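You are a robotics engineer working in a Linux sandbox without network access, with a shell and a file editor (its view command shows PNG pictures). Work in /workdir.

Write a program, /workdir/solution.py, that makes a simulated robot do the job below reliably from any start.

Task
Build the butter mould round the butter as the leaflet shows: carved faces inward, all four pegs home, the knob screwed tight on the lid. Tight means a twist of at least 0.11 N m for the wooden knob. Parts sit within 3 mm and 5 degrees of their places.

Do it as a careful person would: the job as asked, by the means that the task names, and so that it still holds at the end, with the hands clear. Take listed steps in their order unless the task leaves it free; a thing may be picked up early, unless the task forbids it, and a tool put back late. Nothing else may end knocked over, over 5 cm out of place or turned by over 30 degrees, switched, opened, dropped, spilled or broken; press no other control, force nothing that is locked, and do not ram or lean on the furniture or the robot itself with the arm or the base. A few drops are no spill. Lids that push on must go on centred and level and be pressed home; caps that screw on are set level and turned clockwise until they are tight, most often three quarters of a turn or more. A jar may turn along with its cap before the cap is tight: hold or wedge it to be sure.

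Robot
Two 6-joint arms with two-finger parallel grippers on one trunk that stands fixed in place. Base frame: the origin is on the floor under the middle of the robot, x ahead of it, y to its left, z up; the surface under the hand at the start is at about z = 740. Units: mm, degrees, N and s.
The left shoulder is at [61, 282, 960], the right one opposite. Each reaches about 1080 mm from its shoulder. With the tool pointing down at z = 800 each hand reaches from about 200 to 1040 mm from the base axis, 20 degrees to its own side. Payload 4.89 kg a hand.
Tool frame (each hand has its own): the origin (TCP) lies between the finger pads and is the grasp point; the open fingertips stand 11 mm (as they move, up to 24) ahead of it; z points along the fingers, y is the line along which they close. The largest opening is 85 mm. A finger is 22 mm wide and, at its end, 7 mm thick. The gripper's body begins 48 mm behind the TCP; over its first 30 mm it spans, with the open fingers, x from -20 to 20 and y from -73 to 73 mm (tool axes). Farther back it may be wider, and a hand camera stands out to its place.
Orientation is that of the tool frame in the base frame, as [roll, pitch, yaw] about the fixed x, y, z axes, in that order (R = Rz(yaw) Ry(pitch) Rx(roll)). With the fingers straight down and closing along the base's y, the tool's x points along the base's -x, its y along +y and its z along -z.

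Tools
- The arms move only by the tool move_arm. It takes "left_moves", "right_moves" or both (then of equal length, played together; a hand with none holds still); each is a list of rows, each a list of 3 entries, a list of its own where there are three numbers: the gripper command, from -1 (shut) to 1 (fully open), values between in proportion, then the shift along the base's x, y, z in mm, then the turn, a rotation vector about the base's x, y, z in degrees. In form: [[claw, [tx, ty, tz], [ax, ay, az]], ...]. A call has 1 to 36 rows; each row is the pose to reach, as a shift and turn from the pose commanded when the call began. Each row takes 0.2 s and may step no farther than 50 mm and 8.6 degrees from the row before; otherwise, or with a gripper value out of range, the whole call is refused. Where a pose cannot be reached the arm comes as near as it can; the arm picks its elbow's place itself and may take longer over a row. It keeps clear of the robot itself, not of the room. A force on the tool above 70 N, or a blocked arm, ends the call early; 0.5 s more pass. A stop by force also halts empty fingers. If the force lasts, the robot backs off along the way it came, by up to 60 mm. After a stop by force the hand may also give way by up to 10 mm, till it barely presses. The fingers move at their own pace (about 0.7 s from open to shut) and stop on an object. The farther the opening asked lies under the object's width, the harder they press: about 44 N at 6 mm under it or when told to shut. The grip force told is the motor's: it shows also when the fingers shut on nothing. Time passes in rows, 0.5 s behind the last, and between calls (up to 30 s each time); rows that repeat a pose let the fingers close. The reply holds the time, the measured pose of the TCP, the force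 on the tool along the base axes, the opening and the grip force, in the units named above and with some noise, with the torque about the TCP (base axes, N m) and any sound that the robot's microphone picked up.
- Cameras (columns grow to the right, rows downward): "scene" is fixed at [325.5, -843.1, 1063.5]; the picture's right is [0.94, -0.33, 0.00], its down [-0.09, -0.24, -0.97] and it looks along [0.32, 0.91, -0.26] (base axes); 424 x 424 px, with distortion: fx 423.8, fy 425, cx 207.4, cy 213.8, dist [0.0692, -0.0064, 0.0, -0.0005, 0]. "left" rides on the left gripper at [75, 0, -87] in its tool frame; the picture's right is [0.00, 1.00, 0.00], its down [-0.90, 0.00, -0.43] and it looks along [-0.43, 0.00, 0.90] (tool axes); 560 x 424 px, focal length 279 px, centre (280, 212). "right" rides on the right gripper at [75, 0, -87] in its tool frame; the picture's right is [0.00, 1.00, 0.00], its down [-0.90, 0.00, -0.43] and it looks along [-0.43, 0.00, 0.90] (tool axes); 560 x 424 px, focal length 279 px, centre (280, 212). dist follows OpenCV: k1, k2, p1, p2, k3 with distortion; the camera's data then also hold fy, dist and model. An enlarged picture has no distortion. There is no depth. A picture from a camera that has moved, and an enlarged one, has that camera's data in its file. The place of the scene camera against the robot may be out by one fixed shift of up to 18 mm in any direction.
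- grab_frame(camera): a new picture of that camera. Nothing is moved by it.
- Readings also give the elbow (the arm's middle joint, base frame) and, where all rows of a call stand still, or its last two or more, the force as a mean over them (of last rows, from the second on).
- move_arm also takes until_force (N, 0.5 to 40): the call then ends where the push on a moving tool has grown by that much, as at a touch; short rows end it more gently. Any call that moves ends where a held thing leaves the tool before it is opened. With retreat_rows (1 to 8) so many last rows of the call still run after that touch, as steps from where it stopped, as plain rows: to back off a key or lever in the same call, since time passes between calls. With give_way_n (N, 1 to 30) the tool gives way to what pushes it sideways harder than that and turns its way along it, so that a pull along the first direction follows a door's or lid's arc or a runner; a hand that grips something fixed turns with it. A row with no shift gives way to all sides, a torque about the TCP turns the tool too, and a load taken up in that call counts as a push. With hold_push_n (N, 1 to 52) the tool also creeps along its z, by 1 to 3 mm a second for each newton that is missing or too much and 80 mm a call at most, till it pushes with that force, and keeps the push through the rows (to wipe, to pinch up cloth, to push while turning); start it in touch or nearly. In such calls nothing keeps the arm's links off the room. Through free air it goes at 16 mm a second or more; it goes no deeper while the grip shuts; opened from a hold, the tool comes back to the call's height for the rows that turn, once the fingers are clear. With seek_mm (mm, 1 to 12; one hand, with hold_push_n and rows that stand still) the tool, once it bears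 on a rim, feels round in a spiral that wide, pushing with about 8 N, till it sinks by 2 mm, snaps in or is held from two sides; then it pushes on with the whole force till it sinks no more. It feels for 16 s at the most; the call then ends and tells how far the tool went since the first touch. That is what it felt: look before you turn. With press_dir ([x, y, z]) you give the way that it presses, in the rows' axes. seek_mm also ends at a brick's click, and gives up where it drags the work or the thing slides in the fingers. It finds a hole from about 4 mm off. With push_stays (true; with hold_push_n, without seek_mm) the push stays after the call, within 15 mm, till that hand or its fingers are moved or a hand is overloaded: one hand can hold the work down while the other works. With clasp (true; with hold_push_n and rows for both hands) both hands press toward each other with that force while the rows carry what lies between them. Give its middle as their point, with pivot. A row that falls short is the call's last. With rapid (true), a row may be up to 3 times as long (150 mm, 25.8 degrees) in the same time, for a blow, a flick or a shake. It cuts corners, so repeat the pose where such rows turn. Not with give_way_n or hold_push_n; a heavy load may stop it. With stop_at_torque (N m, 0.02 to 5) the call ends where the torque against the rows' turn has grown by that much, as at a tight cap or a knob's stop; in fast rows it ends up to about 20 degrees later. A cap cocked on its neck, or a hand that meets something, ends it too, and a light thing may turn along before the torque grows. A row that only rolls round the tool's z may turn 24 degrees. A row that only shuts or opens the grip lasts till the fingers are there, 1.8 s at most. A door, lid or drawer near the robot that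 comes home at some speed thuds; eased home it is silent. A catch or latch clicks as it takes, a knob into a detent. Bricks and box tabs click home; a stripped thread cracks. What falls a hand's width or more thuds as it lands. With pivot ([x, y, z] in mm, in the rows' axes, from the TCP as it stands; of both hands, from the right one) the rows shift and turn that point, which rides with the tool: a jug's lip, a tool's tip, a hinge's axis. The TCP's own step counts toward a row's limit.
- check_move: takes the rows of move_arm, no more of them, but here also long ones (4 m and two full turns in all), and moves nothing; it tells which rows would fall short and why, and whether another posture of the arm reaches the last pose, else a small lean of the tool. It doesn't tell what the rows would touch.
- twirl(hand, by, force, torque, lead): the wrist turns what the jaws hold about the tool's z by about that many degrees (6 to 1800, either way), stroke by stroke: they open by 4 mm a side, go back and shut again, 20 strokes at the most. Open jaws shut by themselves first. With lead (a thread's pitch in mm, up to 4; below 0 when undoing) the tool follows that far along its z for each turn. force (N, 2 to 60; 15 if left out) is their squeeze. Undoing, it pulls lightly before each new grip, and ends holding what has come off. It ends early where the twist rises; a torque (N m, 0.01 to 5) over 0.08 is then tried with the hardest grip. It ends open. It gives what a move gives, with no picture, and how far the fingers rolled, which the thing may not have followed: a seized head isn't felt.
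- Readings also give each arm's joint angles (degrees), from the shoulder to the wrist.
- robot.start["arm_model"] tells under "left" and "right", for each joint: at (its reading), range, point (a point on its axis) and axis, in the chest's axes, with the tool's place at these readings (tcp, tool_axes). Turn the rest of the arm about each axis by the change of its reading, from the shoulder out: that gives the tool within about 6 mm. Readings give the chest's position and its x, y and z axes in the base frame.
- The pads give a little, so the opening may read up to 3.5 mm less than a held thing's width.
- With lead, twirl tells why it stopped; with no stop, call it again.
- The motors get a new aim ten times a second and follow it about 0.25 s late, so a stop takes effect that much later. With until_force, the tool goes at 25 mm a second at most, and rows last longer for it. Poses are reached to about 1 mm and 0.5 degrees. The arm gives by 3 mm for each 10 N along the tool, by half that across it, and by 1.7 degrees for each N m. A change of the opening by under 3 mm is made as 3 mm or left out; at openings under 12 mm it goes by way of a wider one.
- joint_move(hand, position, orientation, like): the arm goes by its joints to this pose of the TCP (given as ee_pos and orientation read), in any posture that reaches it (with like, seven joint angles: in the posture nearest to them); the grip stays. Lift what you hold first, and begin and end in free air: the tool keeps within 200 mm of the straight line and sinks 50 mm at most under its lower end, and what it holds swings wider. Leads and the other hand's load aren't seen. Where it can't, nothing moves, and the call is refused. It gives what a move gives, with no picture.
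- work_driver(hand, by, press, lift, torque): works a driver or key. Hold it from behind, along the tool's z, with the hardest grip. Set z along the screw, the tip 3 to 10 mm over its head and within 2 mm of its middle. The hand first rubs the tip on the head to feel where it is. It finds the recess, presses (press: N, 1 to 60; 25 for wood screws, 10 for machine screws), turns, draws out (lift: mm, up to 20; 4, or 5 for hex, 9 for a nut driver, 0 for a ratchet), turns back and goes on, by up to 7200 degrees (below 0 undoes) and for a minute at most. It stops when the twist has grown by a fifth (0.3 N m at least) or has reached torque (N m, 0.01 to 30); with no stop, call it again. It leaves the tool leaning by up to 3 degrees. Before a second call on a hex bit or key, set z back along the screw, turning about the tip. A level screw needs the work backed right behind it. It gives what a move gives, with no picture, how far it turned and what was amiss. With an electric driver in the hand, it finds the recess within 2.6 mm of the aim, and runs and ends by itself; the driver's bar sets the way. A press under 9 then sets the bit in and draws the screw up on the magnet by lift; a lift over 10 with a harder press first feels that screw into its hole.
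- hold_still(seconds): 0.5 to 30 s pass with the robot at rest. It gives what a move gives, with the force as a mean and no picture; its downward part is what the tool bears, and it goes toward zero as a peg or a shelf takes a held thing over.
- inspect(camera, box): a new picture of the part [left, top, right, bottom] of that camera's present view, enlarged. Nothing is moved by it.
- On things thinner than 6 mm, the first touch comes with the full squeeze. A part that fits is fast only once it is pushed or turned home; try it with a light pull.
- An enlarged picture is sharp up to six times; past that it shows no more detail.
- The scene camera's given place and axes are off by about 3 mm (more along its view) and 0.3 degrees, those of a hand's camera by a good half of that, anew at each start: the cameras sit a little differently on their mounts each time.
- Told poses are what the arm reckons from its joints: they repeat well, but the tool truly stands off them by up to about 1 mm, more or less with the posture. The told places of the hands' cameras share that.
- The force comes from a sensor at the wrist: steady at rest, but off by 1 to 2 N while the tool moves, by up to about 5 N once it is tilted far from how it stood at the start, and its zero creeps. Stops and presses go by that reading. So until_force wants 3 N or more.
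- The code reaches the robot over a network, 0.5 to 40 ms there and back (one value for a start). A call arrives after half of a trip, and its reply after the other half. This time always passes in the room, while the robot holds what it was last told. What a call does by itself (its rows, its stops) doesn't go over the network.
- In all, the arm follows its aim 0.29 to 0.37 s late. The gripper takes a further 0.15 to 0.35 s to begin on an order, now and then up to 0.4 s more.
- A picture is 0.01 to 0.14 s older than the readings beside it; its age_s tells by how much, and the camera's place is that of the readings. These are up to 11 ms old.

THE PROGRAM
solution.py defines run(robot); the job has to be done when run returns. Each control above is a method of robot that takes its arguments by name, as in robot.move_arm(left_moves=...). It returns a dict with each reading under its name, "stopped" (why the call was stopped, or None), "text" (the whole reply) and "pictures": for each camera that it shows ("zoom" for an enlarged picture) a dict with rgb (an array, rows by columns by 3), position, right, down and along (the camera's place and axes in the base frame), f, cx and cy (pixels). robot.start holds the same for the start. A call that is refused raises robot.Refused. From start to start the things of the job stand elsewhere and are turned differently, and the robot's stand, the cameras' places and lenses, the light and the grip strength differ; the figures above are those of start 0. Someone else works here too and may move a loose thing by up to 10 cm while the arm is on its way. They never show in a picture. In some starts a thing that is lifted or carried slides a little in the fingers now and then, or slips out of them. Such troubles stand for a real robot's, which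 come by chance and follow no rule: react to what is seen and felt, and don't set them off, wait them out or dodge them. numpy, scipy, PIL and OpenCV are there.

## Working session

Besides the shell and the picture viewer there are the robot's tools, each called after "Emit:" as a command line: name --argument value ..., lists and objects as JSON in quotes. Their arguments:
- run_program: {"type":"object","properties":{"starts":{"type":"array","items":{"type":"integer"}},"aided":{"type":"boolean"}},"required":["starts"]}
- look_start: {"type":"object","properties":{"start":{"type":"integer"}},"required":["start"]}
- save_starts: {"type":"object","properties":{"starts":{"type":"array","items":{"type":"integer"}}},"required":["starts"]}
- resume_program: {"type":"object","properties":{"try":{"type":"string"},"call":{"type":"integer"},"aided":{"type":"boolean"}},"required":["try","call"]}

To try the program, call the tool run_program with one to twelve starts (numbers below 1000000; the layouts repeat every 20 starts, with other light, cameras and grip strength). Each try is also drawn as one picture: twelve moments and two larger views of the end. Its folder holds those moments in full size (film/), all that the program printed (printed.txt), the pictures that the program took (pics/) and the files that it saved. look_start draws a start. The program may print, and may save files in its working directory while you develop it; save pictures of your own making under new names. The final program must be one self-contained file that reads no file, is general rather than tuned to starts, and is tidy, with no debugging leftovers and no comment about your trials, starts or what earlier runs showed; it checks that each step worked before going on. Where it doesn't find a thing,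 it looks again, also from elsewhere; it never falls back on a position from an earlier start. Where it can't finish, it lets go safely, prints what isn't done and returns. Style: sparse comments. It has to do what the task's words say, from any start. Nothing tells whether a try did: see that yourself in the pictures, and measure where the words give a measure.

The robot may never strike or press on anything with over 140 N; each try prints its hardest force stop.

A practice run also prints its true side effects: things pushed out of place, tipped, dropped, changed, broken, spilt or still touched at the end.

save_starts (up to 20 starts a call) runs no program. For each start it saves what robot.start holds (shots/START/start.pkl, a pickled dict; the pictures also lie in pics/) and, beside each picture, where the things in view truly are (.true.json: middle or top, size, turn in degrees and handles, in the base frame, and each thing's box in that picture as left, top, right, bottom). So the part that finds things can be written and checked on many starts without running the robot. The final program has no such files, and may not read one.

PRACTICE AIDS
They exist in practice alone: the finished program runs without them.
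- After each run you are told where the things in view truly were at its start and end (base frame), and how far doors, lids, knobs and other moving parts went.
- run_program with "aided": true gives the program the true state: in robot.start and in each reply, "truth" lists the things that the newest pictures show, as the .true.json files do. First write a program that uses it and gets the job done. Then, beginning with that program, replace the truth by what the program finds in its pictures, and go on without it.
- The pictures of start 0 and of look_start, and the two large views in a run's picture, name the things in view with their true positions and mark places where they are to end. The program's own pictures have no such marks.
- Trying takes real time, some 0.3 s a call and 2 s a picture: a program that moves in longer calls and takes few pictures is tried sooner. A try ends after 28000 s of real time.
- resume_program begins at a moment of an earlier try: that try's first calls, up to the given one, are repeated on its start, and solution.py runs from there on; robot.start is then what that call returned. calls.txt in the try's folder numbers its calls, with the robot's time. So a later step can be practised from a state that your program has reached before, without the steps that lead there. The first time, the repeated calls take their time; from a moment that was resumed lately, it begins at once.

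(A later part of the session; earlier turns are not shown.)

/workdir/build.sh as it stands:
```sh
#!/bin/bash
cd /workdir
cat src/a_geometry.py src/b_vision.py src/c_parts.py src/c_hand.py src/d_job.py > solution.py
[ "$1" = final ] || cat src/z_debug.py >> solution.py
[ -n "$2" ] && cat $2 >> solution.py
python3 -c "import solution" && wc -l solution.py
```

```bash
cd /workdir; ./build.sh final; rm -rf __pycache__; cmp solution.py tmp/final_048.py && echo same; wc solution.py; ls runs | tail -3
```

```text
1787 solution.py
same
 1787  9891 83361 solution.py
069_start19
070_start12
070_start155
```

Emit:
run_program --starts '[164,166,167,168,169,171,172,173,174,175,176,177]' --aided false

```text
start 164: the program ran to its end; ended at 910 s after 418 calls; force stops 0; side effects: none; picture: runs/071_start164/film.png
truly, at the start (base frame, mm): marble bed middle [553.0, 5.0, 756.0], turned -29.0 degrees; end board middle [442.0, -236.0, 785.0], turned 0.0 degrees; carved side middle [598.0, 272.0, 785.0], turned -110.0 degrees; end board middle [498.0, -236.0, 785.0], turned 0.0 degrees; carved side middle [651.0, 254.0, 785.0], turned -110.0 degrees; locking peg middle [706.0, -183.0, 785.0], turned -88.0 degrees; locking peg middle [707.0, -231.0, 785.0], turned -88.0 degrees; locking peg middle [708.0, -279.0, 785.0], turned -88.0 degrees; locking peg middle [710.0, -327.0, 785.0], turned -88.0 degrees; cold butter middle [409.0, 250.0, 771.0], turned -78.0 degrees; mould lid middle [551.0, -387.0, 757.0], turned -11.0 degrees; wooden knob middle [757.0, -484.0, 759.0], turned 177.0 degrees; short draining stand middle [470.0, -236.0, 750.0], turned -90.0 degrees; peg block middle [708.0, -255.0, 760.0], turned -88.0 degrees; long draining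 stand middle [625.0, 263.0, 750.0], turned -110.0 degrees; blue dish middle [409.0, 250.0, 746.0], turned -78.0 degrees
truly, at the end (base frame, mm): marble bed middle [553.0, 5.0, 756.0], turned -29.0 degrees; end board middle [493.0, 38.0, 800.0], turned -29.0 degrees; carved side middle [535.0, -26.0, 800.0], turned 151.0 degrees; end board middle [612.0, -27.0, 800.0], turned -29.0 degrees; carved side middle [571.0, 37.0, 800.0], turned -29.0 degrees; locking peg middle [588.0, -72.0, 819.0], turned 151.0 degrees; locking peg middle [468.0, -6.0, 820.0], turned 150.0 degrees; locking peg middle [637.0, 17.0, 819.0], turned -29.0 degrees; locking peg middle [518.0, 82.0, 820.0], turned -30.0 degrees; cold butter middle [554.0, 6.0, 800.0], turned -29.0 degrees; mould lid middle [552.0, 6.0, 844.0], turned -29.0 degrees; wooden knob middle [552.0, 6.0, 869.0], turned -122.0 degrees; blue dish middle [409.0, 250.0, 746.0], turned -78.0 degrees; short draining stand middle [470.0, -236.0, 750.0], turned -90.0 degrees
Trying again: the lid slipped out of the fingers
Trying again: the lid slipped out of the fingers
The mould is built.

start 166: the program ran to its end; ended at 800 s after 374 calls; force stops 0; side effects: none; picture: runs/071_start166/film.png
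truly, at the start (base frame, mm): marble bed middle [580.0, 10.0, 756.0], turned -26.0 degrees; end board middle [531.0, -275.0, 785.0], turned 25.0 degrees; carved side middle [655.0, 279.0, 785.0], turned -97.0 degrees; end board middle [581.0, -251.0, 785.0], turned 25.0 degrees; carved side middle [711.0, 272.0, 785.0], turned -97.0 degrees; locking peg middle [667.0, -194.0, 785.0], turned -87.0 degrees; locking peg middle [669.0, -242.0, 785.0], turned -87.0 degrees; locking peg middle [672.0, -290.0, 785.0], turned -87.0 degrees; locking peg middle [674.0, -338.0, 785.0], turned -87.0 degrees; cold butter middle [486.0, 251.0, 771.0], turned -121.0 degrees; mould lid middle [860.0, -371.0, 757.0], turned -38.0 degrees; wooden knob middle [596.0, -490.0, 759.0], turned 48.0 degrees; blue dish middle [486.0, 251.0, 746.0], turned -121.0 degrees; peg block middle [670.0, -266.0, 760.0], turned -87.0 degrees; long draining stand middle [683.0, 275.0, 750.0], turned -97.0 degrees; short draining stand middle [556.0, -263.0, 750.0], turned -65.0 degrees
truly, at the end (base frame, mm): marble bed middle [580.0, 10.0, 756.0], turned -26.0 degrees; end board middle [642.0, -20.0, 800.0], turned 154.0 degrees; carved side middle [564.0, -23.0, 800.0], turned 154.0 degrees; end board middle [519.0, 38.0, 800.0], turned 154.0 degrees; carved side middle [597.0, 41.0, 800.0], turned -26.0 degrees; locking peg middle [619.0, -66.0, 819.0], turned 154.0 degrees; locking peg middle [497.0, -8.0, 819.0], turned 154.0 degrees; locking peg middle [664.0, 25.0, 819.0], turned -26.0 degrees; locking peg middle [541.0, 84.0, 819.0], turned -26.0 degrees; cold butter middle [581.0, 9.0, 800.0], turned 155.0 degrees; mould lid middle [581.0, 9.0, 844.0], turned -25.0 degrees; wooden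 knob middle [581.0, 9.0, 869.0], turned 112.0 degrees; blue dish middle [486.0, 251.0, 746.0], turned -121.0 degrees; short draining stand middle [556.0, -263.0, 750.0], turned -65.0 degrees
The mould is built.

start 167: the program ran to its end; ended at 979 s after 453 calls; force stops 0; side effects: none; picture: runs/071_start167/film.png
truly, at the start (base frame, mm): marble bed middle [528.0, -32.0, 756.0], turned -174.0 degrees; end board middle [488.0, -270.0, 785.0], turned -13.0 degrees; carved side middle [661.0, 198.0, 785.0], turned -88.0 degrees; end board middle [543.0, -283.0, 785.0], turned -13.0 degrees; carved side middle [717.0, 200.0, 785.0], turned -88.0 degrees; locking peg middle [633.0, -284.0, 785.0], turned -80.0 degrees; locking peg middle [642.0, -331.0, 785.0], turned -80.0 degrees; locking peg middle [650.0, -378.0, 785.0], turned -80.0 degrees; locking peg middle [658.0, -425.0, 785.0], turned -80.0 degrees; cold butter middle [558.0, 223.0, 771.0], turned -90.0 degrees; mould lid middle [778.0, -528.0, 757.0], turned -44.0 degrees; wooden knob middle [806.0, -207.0, 759.0], turned -54.0 degrees; peg block middle [646.0, -355.0, 760.0], turned -80.0 degrees; blue dish middle [558.0, 223.0, 746.0], turned -90.0 degrees; long draining stand middle [689.0, 199.0, 750.0], turned -88.0 degrees; short draining stand middle [516.0, -276.0, 750.0], turned -103.0 degrees
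truly, at the end (base frame, mm): marble bed middle [528.0, -32.0, 756.0], turned -174.0 degrees; end board middle [461.0, -38.0, 800.0], turned 5.0 degrees; carved side middle [525.0, 5.0, 800.0], turned 6.0 degrees; end board middle [596.0, -25.0, 800.0], turned 5.0 degrees; carved side middle [531.0, -67.0, 800.0], turned -174.0 degrees; locking peg middle [600.0, -75.0, 819.0], turned 5.0 degrees; locking peg middle [465.0, -88.0, 819.0], turned 5.0 degrees; locking peg middle [591.0, 26.0, 819.0], turned 6.0 degrees; locking peg middle [456.0, 13.0, 819.0], turned 5.0 degrees; mould lid middle [528.0, -32.0, 844.0], turned 6.0 degrees; wooden knob middle [528.0, -32.0, 869.0], turned -40.0 degrees; short draining stand middle [516.0, -276.0, 750.0], turned -103.0 degrees; peg block middle [646.0, -355.0, 760.0], turned -80.0 degrees
Trying again: the knob slipped out of the fingers
Trying again: the knob slipped out of the fingers
The mould is built.

start 168: the program ran to its end; ended at 792 s after 370 calls; force stops 0; side effects: none; picture: runs/071_start168/film.png
truly, at the start (base frame, mm): marble bed middle [481.0, 9.0, 756.0], turned -37.0 degrees; end board middle [535.0, -260.0, 785.0], turned -2.0 degrees; carved side middle [644.0, 306.0, 785.0], turned -100.0 degrees; end board middle [591.0, -262.0, 785.0], turned -2.0 degrees; carved side middle [699.0, 296.0, 785.0], turned -100.0 degrees; locking peg middle [681.0, -212.0, 785.0], turned -90.0 degrees; locking peg middle [681.0, -260.0, 785.0], turned -90.0 degrees; locking peg middle [681.0, -308.0, 785.0], turned -90.0 degrees; locking peg middle [681.0, -356.0, 785.0], turned -90.0 degrees; cold butter middle [512.0, 298.0, 771.0], turned -95.0 degrees; mould lid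 middle [394.0, -277.0, 757.0], turned -24.0 degrees; wooden knob middle [798.0, -265.0, 759.0], turned -79.0 degrees; long draining stand middle [672.0, 301.0, 750.0], turned -100.0 degrees; peg block middle [681.0, -284.0, 760.0], turned -90.0 degrees; short draining stand middle [563.0, -261.0, 750.0], turned -92.0 degrees; blue dish middle [512.0, 298.0, 746.0], turned -95.0 degrees
truly, at the end (base frame, mm): marble bed middle [481.0, 9.0, 756.0], turned -37.0 degrees; end board middle [426.0, 50.0, 800.0], turned -37.0 degrees; carved side middle [459.0, -20.0, 800.0], turned 143.0 degrees; end board middle [535.0, -33.0, 800.0], turned -37.0 degrees; carved side middle [503.0, 37.0, 800.0], turned -37.0 degrees; locking peg middle [504.0, -73.0, 820.0], turned 143.0 degrees; locking peg middle [566.0, 8.0, 820.0], turned 143.0 degrees; locking peg middle [457.0, 90.0, 819.0], turned -37.0 degrees; locking peg middle [395.0, 9.0, 819.0], turned 143.0 degrees; cold butter middle [482.0, 9.0, 800.0], turned 143.0 degrees; mould lid middle [482.0, 8.0, 844.0], turned -37.0 degrees; wooden knob middle [482.0, 8.0, 869.0], turned -57.0 degrees; blue dish middle [512.0, 298.0, 746.0], turned -95.0 degrees; short draining stand middle [563.0, -261.0, 750.0], turned -92.0 degrees
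The mould is built.

start 169: the program ran to its end; ended at 811 s after 371 calls; force stops 0; side effects: none; picture: runs/071_start169/film.png
truly, at the start (base frame, mm): marble bed middle [434.0, 10.0, 756.0], turned 44.0 degrees; end board middle [503.0, -271.0, 785.0], turned 16.0 degrees; carved side middle [613.0, 315.0, 785.0], turned -88.0 degrees; end board middle [557.0, -255.0, 785.0], turned 16.0 degrees; carved side middle [669.0, 317.0, 785.0], turned -88.0 degrees; locking peg middle [641.0, -140.0, 785.0], turned -77.0 degrees; locking peg middle [652.0, -187.0, 785.0], turned -77.0 degrees; locking peg middle [663.0, -234.0, 785.0], turned -77.0 degrees; locking peg middle [674.0, -280.0, 785.0], turned -77.0 degrees; cold butter middle [488.0, 280.0, 771.0], turned -104.0 degrees; mould lid middle [634.0, -463.0, 757.0], turned -122.0 degrees; wooden knob middle [850.0, -396.0, 759.0], turned -132.0 degrees; peg block middle [658.0, -210.0, 760.0], turned -77.0 degrees; long draining stand middle [641.0, 316.0, 750.0], turned -88.0 degrees; short draining stand middle [530.0, -263.0, 750.0], turned -74.0 degrees; blue dish middle [488.0, 280.0, 746.0], turned -104.0 degrees
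truly, at the end (base frame, mm): marble bed middle [434.0, 10.0, 756.0], turned 44.0 degrees; end board middle [482.0, 57.0, 800.0], turned 44.0 degrees; carved side middle [409.0, 36.0, 800.0], turned 44.0 degrees; end board middle [384.0, -37.0, 800.0], turned 44.0 degrees; carved side middle [458.0, -17.0, 800.0], turned -136.0 degrees; locking peg middle [447.0, 94.0, 819.0], turned 44.0 degrees; locking peg middle [517.0, 20.0, 819.0], turned 44.0 degrees; locking peg middle [419.0, -74.0, 819.0], turned 43.0 degrees; locking peg middle [350.0, -1.0, 819.0], turned 43.0 degrees; cold butter middle [434.0, 10.0, 800.0], turned -136.0 degrees; mould lid middle [434.0, 10.0, 844.0], turned -137.0 degrees; wooden knob middle [434.0, 10.0, 869.0], turned -89.0 degrees; blue dish middle [487.0, 280.0, 746.0], turned -104.0 degrees; short draining stand middle [530.0, -263.0, 750.0], turned -74.0 degrees; long draining stand middle [641.0, 316.0, 750.0], turned -88.0 degrees
Not in place: peg -1 +1

start 171: the program ran to its end; ended at 825 s after 391 calls; force stops 0; side effects: none; picture: runs/071_start171/film.png
truly, at the start (base frame, mm): marble bed middle [656.0, -71.0, 756.0], turned 90.0 degrees; end board middle [553.0, -298.0, 785.0], turned 31.0 degrees; carved side middle [693.0, 249.0, 785.0], turned -57.0 degrees; end board middle [601.0, -269.0, 785.0], turned 31.0 degrees; carved side middle [740.0, 279.0, 785.0], turned -57.0 degrees; locking peg middle [714.0, -252.0, 785.0], turned -95.0 degrees; locking peg middle [710.0, -300.0, 785.0], turned -95.0 degrees; locking peg middle [706.0, -348.0, 785.0], turned -95.0 degrees; locking peg middle [702.0, -396.0, 785.0], turned -95.0 degrees; cold butter middle [522.0, 226.0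, 771.0], turned -128.0 degrees; mould lid middle [529.0, -464.0, 757.0], turned 77.0 degrees; wooden knob middle [824.0, -271.0, 759.0], turned -59.0 degrees; blue dish middle [522.0, 226.0, 746.0], turned -128.0 degrees; long draining stand middle [717.0, 264.0, 750.0], turned -57.0 degrees; short draining stand middle [577.0, -284.0, 750.0], turned -59.0 degrees; peg block middle [708.0, -324.0, 760.0], turned -95.0 degrees
truly, at the end (base frame, mm): marble bed middle [656.0, -71.0, 756.0], turned 90.0 degrees; end board middle [656.0, -139.0, 800.0], turned 89.0 degrees; carved side middle [620.0, -71.0, 800.0], turned 90.0 degrees; end board middle [657.0, -3.0, 800.0], turned 89.0 degrees; carved side middle [693.0, -72.0, 800.0], turned -91.0 degrees; locking peg middle [606.0, -3.0, 819.0], turned -90.0 degrees; locking peg middle [707.0, -140.0, 819.0], turned -91.0 degrees; locking peg middle [605.0, -139.0, 819.0], turned 89.0 degrees; locking peg middle [708.0, -4.0, 819.0], turned 89.0 degrees; cold butter middle [657.0, -72.0, 800.0], turned 91.0 degrees; mould lid middle [656.0, -72.0, 844.0], turned -90.0 degrees; wooden knob middle [656.0, -72.0, 869.0], turned -24.0 degrees; short draining stand middle [577.0, -284.0, 750.0], turned -59.0 degrees; blue dish middle [522.0, 225.0, 746.0], turned -128.0 degrees
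Trying again: the end board slipped out of the fingers
The mould is built.

start 172: the program ran to its end; ended at 819 s after 384 calls; force stops 0; side effects: none; picture: runs/071_start172/film.png
truly, at the start (base frame, mm): marble bed middle [634.0, -88.0, 756.0], turned -128.0 degrees; end board middle [588.0, -374.0, 785.0], turned 23.0 degrees; carved side middle [704.0, 228.0, 785.0], turned -111.0 degrees; end board middle [639.0, -353.0, 785.0], turned 23.0 degrees; carved side middle [757.0, 209.0, 785.0], turned -111.0 degrees; locking peg middle [735.0, -291.0, 785.0], turned -94.0 degrees; locking peg middle [732.0, -339.0, 785.0], turned -94.0 degrees; locking peg middle [729.0, -387.0, 785.0], turned -94.0 degrees; locking peg middle [726.0, -435.0, 785.0], turned -94.0 degrees; cold butter middle [544.0, 157.0, 771.0], turned -89.0 degrees; mould lid middle [834.0, -439.0, 757.0], turned -58.0 degrees; wooden knob middle [539.0, -489.0, 759.0], turned -165.0 degrees; blue dish middle [544.0, 157.0, 746.0], turned -89.0 degrees; long draining stand middle [731.0, 218.0, 750.0], turned -111.0 degrees; short draining stand middle [613.0, -363.0, 750.0], turned -67.0 degrees; leaflet middle [903.0, -123.0, 873.0], turned -94.0 degrees
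truly, at the end (base frame, mm): marble bed middle [634.0, -88.0, 756.0], turned -128.0 degrees; end board middle [592.0, -141.0, 800.0], turned 52.0 degrees; carved side middle [606.0, -65.0, 800.0], turned 52.0 degrees; end board middle [675.0, -34.0, 800.0], turned 52.0 degrees; carved side middle [662.0, -110.0, 800.0], turned -128.0 degrees; locking peg middle [716.0, -65.0, 819.0], turned -128.0 degrees; locking peg middle [632.0, -172.0, 819.0], turned 51.0 degrees; locking peg middle [635.0, -3.0, 819.0], turned 52.0 degrees; locking peg middle [552.0, -109.0, 819.0], turned 52.0 degrees; cold butter middle [634.0, -87.0, 800.0], turned 52.0 degrees; mould lid middle [634.0, -87.0, 844.0], turned 52.0 degrees; wooden knob middle [634.0, -87.0, 869.0], turned -113.0 degrees; short draining stand middle [613.0, -363.0, 750.0], turned -67.0 degrees
The mould is built.

start 173: the program ran to its end; ended at 779 s after 376 calls; force stops 0; side effects: none; picture: runs/071_start173/film.png
truly, at the start (base frame, mm): marble bed middle [502.0, -104.0, 756.0], turned 145.0 degrees; end board middle [509.0, -355.0, 785.0], turned 0.0 degrees; carved side middle [685.0, 191.0, 785.0], turned -76.0 degrees; end board middle [565.0, -355.0, 785.0], turned 0.0 degrees; carved side middle [739.0, 205.0, 785.0], turned -76.0 degrees; locking peg middle [711.0, -312.0, 785.0], turned -92.0 degrees; locking peg middle [709.0, -360.0, 785.0], turned -92.0 degrees; locking peg middle [707.0, -407.0, 785.0], turned -92.0 degrees; locking peg middle [705.0, -455.0, 785.0], turned -92.0 degrees; cold butter middle [508.0, 169.0, 771.0], turned -77.0 degrees; mould lid middle [519.0, -525.0, 757.0], turned -46.0 degrees; wooden knob middle [771.0, -193.0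, 759.0], turned 65.0 degrees; short draining stand middle [537.0, -355.0, 750.0], turned -90.0 degrees; blue dish middle [508.0, 169.0, 746.0], turned -77.0 degrees; long draining stand middle [712.0, 198.0, 750.0], turned -76.0 degrees; peg block middle [708.0, -384.0, 760.0], turned -92.0 degrees
truly, at the end (base frame, mm): marble bed middle [502.0, -104.0, 756.0], turned 145.0 degrees; end board middle [446.0, -65.0, 800.0], turned 144.0 degrees; carved side middle [480.0, -134.0, 800.0], turned 144.0 degrees; end board middle [557.0, -144.0, 800.0], turned 144.0 degrees; carved side middle [523.0, -76.0, 800.0], turned -36.0 degrees; locking peg middle [476.0, -24.0, 819.0], turned 144.0 degrees; locking peg middle [527.0, -185.0, 819.0], turned -36.0 degrees; locking peg middle [586.0, -103.0, 819.0], turned -36.0 degrees; locking peg middle [417.0, -106.0, 819.0], turned -36.0 degrees; cold butter middle [502.0, -104.0, 800.0], turned -36.0 degrees; mould lid middle [502.0, -104.0, 844.0], turned -35.0 degrees; wooden knob middle [502.0, -104.0, 869.0], turned 89.0 degrees; short draining stand middle [536.0, -355.0, 750.0], turned -90.0 degrees
The mould is built.

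start 174: the program ran to its end; ended at 805 s after 374 calls; force stops 0; side effects: none; picture: runs/071_start174/film.png
truly, at the start (base frame, mm): marble bed middle [546.0, 3.0, 756.0], turned -13.0 degrees; end board middle [484.0, -218.0, 785.0], turned -36.0 degrees; carved side middle [630.0, 282.0, 785.0], turned -92.0 degrees; end board middle [529.0, -250.0, 785.0], turned -36.0 degrees; carved side middle [686.0, 280.0, 785.0], turned -92.0 degrees; locking peg middle [630.0, -172.0, 785.0], turned -89.0 degrees; locking peg middle [631.0, -220.0, 785.0], turned -89.0 degrees; locking peg middle [632.0, -268.0, 785.0], turned -89.0 degrees; locking peg middle [634.0, -316.0, 785.0], turned -89.0 degrees; cold butter middle [463.0, 231.0, 771.0], turned -117.0 degrees; mould lid middle [732.0, -447.0, 757.0], turned -160.0 degrees; wooden knob middle [506.0, -447.0, 759.0], turned 21.0 degrees; short draining stand middle [507.0, -234.0, 750.0], turned -126.0 degrees; peg block middle [632.0, -244.0, 760.0], turned -89.0 degrees; blue dish middle [463.0, 231.0, 746.0], turned -117.0 degrees; long draining stand middle [658.0, 281.0, 750.0], turned -92.0 degrees
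truly, at the end (base frame, mm): marble bed middle [546.0, 3.0, 756.0], turned -13.0 degrees; end board middle [480.0, 19.0, 800.0], turned -13.0 degrees; carved side middle [538.0, -32.0, 800.0], turned 167.0 degrees; end board middle [612.0, -13.0, 800.0], turned -14.0 degrees; carved side middle [555.0, 38.0, 800.0], turned -13.0 degrees; locking peg middle [491.0, 68.0, 819.0], turned 166.0 degrees; locking peg middle [468.0, -31.0, 819.0], turned 166.0 degrees; locking peg middle [624.0, 36.0, 819.0], turned -14.0 degrees; locking peg middle [600.0, -62.0, 819.0], turned 166.0 degrees; cold butter middle [546.0, 5.0, 800.0], turned 166.0 degrees; mould lid middle [546.0, 3.0, 844.0], turned 167.0 degrees; wooden knob middle [546.0, 3.0, 869.0], turned 69.0 degrees; blue dish middle [463.0, 231.0, 746.0], turned -117.0 degrees; short draining stand middle [507.0, -234.0, 750.0], turned -126.0 degrees
The mould is built.

start 175: the program ran to its end; ended at 866 s after 400 calls; force stops 0; side effects: none; picture: runs/071_start175/film.png
truly, at the start (base frame, mm): marble bed middle [461.0, -42.0, 756.0], turned -75.0 degrees; end board middle [587.0, -283.0, 785.0], turned 7.0 degrees; carved side middle [716.0, 209.0, 785.0], turned -84.0 degrees; end board middle [642.0, -276.0, 785.0], turned 7.0 degrees; carved side middle [771.0, 215.0, 785.0], turned -84.0 degrees; locking peg middle [717.0, -244.0, 785.0], turned -92.0 degrees; locking peg middle [716.0, -292.0, 785.0], turned -92.0 degrees; locking peg middle [715.0, -340.0, 785.0], turned -92.0 degrees; locking peg middle [713.0, -388.0, 785.0], turned -92.0 degrees; cold butter middle [584.0, 245.0, 771.0], turned -76.0 degrees; mould lid middle [604.0, -533.0, 757.0], turned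 179.0 degrees; wooden knob middle [740.0, -175.0, 759.0], turned 67.0 degrees; short draining stand middle [614.0, -280.0, 750.0], turned -83.0 degrees; peg block middle [715.0, -316.0, 760.0], turned -92.0 degrees; blue dish middle [584.0, 245.0, 746.0], turned -76.0 degrees; long draining stand middle [744.0, 212.0, 750.0], turned -84.0 degrees
truly, at the end (base frame, mm): marble bed middle [461.0, -42.0, 756.0], turned -75.0 degrees; end board middle [479.0, -107.0, 800.0], turned 105.0 degrees; carved side middle [427.0, -51.0, 800.0], turned 105.0 degrees; end board middle [444.0, 24.0, 800.0], turned 104.0 degrees; carved side middle [497.0, -33.0, 800.0], turned -76.0 degrees; locking peg middle [430.0, -120.0, 819.0], turned -75.0 degrees; locking peg middle [528.0, -94.0, 819.0], turned -76.0 degrees; locking peg middle [493.0, 37.0, 820.0], turned 104.0 degrees; locking peg middle [395.0, 11.0, 819.0], turned 105.0 degrees; cold butter middle [461.0, -42.0, 800.0], turned -74.0 degrees; mould lid middle [461.0, -42.0, 844.0], turned -75.0 degrees; wooden knob middle [461.0, -42.0, 869.0], turned 66.0 degrees; short draining stand middle [614.0, -280.0, 750.0], turned -83.0 degrees; blue dish middle [584.0, 245.0, 746.0], turned -76.0 degrees
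Trying again: the end board slipped out of the fingers
Trying again: the knob slipped out of the fingers
The mould is built.

start 176: the program ran to its end; ended at 830 s after 402 calls; force stops 0; side effects: none; picture: runs/071_start176/film.png
truly, at the start (base frame, mm): marble bed middle [504.0, 26.0, 756.0], turned -13.0 degrees; end board middle [589.0, -248.0, 785.0], turned -20.0 degrees; carved side middle [683.0, 215.0, 785.0], turned -96.0 degrees; end board middle [641.0, -268.0, 785.0], turned -20.0 degrees; carved side middle [739.0, 208.0, 785.0], turned -96.0 degrees; locking peg middle [736.0, -139.0, 785.0], turned -97.0 degrees; locking peg middle [730.0, -187.0, 785.0], turned -97.0 degrees; locking peg middle [725.0, -235.0, 785.0], turned -97.0 degrees; locking peg middle [719.0, -283.0, 785.0], turned -97.0 degrees; cold butter middle [517.0, 291.0, 771.0], turned -84.0 degrees; mould lid middle [482.0, -288.0, 757.0], turned 98.0 degrees; wooden knob middle [773.0, -478.0, 759.0], turned -95.0 degrees; short draining stand middle [615.0, -258.0, 750.0], turned -110.0 degrees; peg block middle [727.0, -211.0, 760.0], turned -97.0 degrees; long draining stand middle [711.0, 211.0, 750.0], turned -96.0 degrees; blue dish middle [517.0, 291.0, 746.0], turned -84.0 degrees
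truly, at the end (base frame, mm): marble bed middle [504.0, 26.0, 756.0], turned -13.0 degrees; end board middle [438.0, 43.0, 800.0], turned -14.0 degrees; carved side middle [495.0, -8.0, 800.0], turned 167.0 degrees; end board middle [570.0, 11.0, 800.0], turned -14.0 degrees; carved side middle [513.0, 62.0, 800.0], turned -13.0 degrees; locking peg middle [450.0, 92.0, 819.0], turned 166.0 degrees; locking peg middle [582.0, 60.0, 819.0], turned 166.0 degrees; locking peg middle [558.0, -38.0, 819.0], turned 166.0 degrees; locking peg middle [426.0, -7.0, 819.0], turned -14.0 degrees; cold butter middle [505.0, 26.0, 800.0], turned -13.0 degrees; mould lid middle [505.0, 26.0, 844.0], turned 167.0 degrees; wooden knob middle [505.0, 26.0, 869.0], turned -49.0 degrees; blue dish middle [517.0, 291.0, 746.0], turned -84.0 degrees
Trying again: the end board slipped out of the fingers
The mould is built.

start 177: the program ran to its end; ended at 810 s after 380 calls; force stops 0; side effects: none; picture: runs/071_start177/film.png
truly, at the start (base frame, mm): marble bed middle [609.0, 6.0, 756.0], turned 164.0 degrees; end board middle [593.0, -277.0, 785.0], turned 17.0 degrees; carved side middle [676.0, 321.0, 785.0], turned -115.0 degrees; end board middle [646.0, -261.0, 785.0], turned 17.0 degrees; carved side middle [727.0, 297.0, 785.0], turned -115.0 degrees; locking peg middle [720.0, -183.0, 785.0], turned -90.0 degrees; locking peg middle [720.0, -231.0, 785.0], turned -90.0 degrees; locking peg middle [720.0, -279.0, 785.0], turned -90.0 degrees; locking peg middle [720.0, -327.0, 785.0], turned -90.0 degrees; cold butter middle [497.0, 274.0, 771.0], turned -72.0 degrees; mould lid middle [771.0, -442.0, 757.0], turned 25.0 degrees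; wooden knob middle [440.0, -262.0, 759.0], turned -156.0 degrees; peg block middle [720.0, -255.0, 760.0], turned -90.0 degrees; long draining stand middle [701.0, 309.0, 750.0], turned -115.0 degrees; short draining stand middle [620.0, -269.0, 750.0], turned -73.0 degrees; blue dish middle [497.0, 274.0, 746.0], turned -72.0 degrees
truly, at the end (base frame, mm): marble bed middle [609.0, 6.0, 756.0], turned 164.0 degrees; end board middle [674.0, -13.0, 800.0], turned 164.0 degrees; carved side middle [598.0, -29.0, 800.0], turned 164.0 degrees; end board middle [543.0, 25.0, 800.0], turned 164.0 degrees; carved side middle [619.0, 40.0, 800.0], turned -16.0 degrees; locking peg middle [529.0, -24.0, 819.0], turned 163.0 degrees; locking peg middle [558.0, 73.0, 819.0], turned 164.0 degrees; locking peg middle [688.0, 36.0, 819.0], turned -17.0 degrees; locking peg middle [659.0, -62.0, 819.0], turned -17.0 degrees; cold butter middle [608.0, 6.0, 800.0], turned -16.0 degrees; mould lid middle [609.0, 6.0, 844.0], turned -16.0 degrees; wooden knob middle [609.0, 6.0, 869.0], turned -143.0 degrees; blue dish middle [497.0, 274.0, 746.0], turned -72.0 degrees
The mould is built.
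```

```bash
cd /workdir; cmp solution.py tmp/final_048.py && echo same; ls runs/071_start169 runs/071_start169/pics | tail -40; cat runs/071_start169/printed.txt; tail -20 runs/071_start169/calls.txt | cut -c1-220
```

```text
same
260_zoom.json
260_zoom.png
269_right.json
269_right.png
279_right.json
279_right.png
283_zoom.json
283_zoom.png
292_right.json
292_right.png
301_right.json
301_right.png
306_zoom.json
306_zoom.png
314_right.json
314_right.png
324_right.json
324_right.png
327_right.json
327_right.png
332_zoom.json
332_zoom.png
341_right.json
341_right.png
349_right.json
349_right.png
352_right.json
352_right.png
354_right.json
354_right.png
358_zoom.json
358_zoom.png
368_right.json
368_right.png
392_right.json
392_right.png
406_right.json
406_right.png
419_right.json
419_right.png
Not in place: peg -1 +1
352 774.2 s move_arm
353 775.7 s move_arm
354 779.2 s move_arm
355 780.5 s move_arm
356 780.6 s grab_frame
357 782.9 s move_arm
358 786.4 s move_arm
359 788.1 s move_arm
360 792.0 s move_arm
361 794.0 s move_arm
362 794.9 s move_arm
363 796.0 s move_arm
364 797.8 s move_arm
365 798.7 s move_arm
366 800.2 s move_arm
367 803.7 s move_arm
368 805.1 s move_arm
369 805.1 s grab_frame
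370 807.1 s move_arm
371 810.7 s move_arm
```

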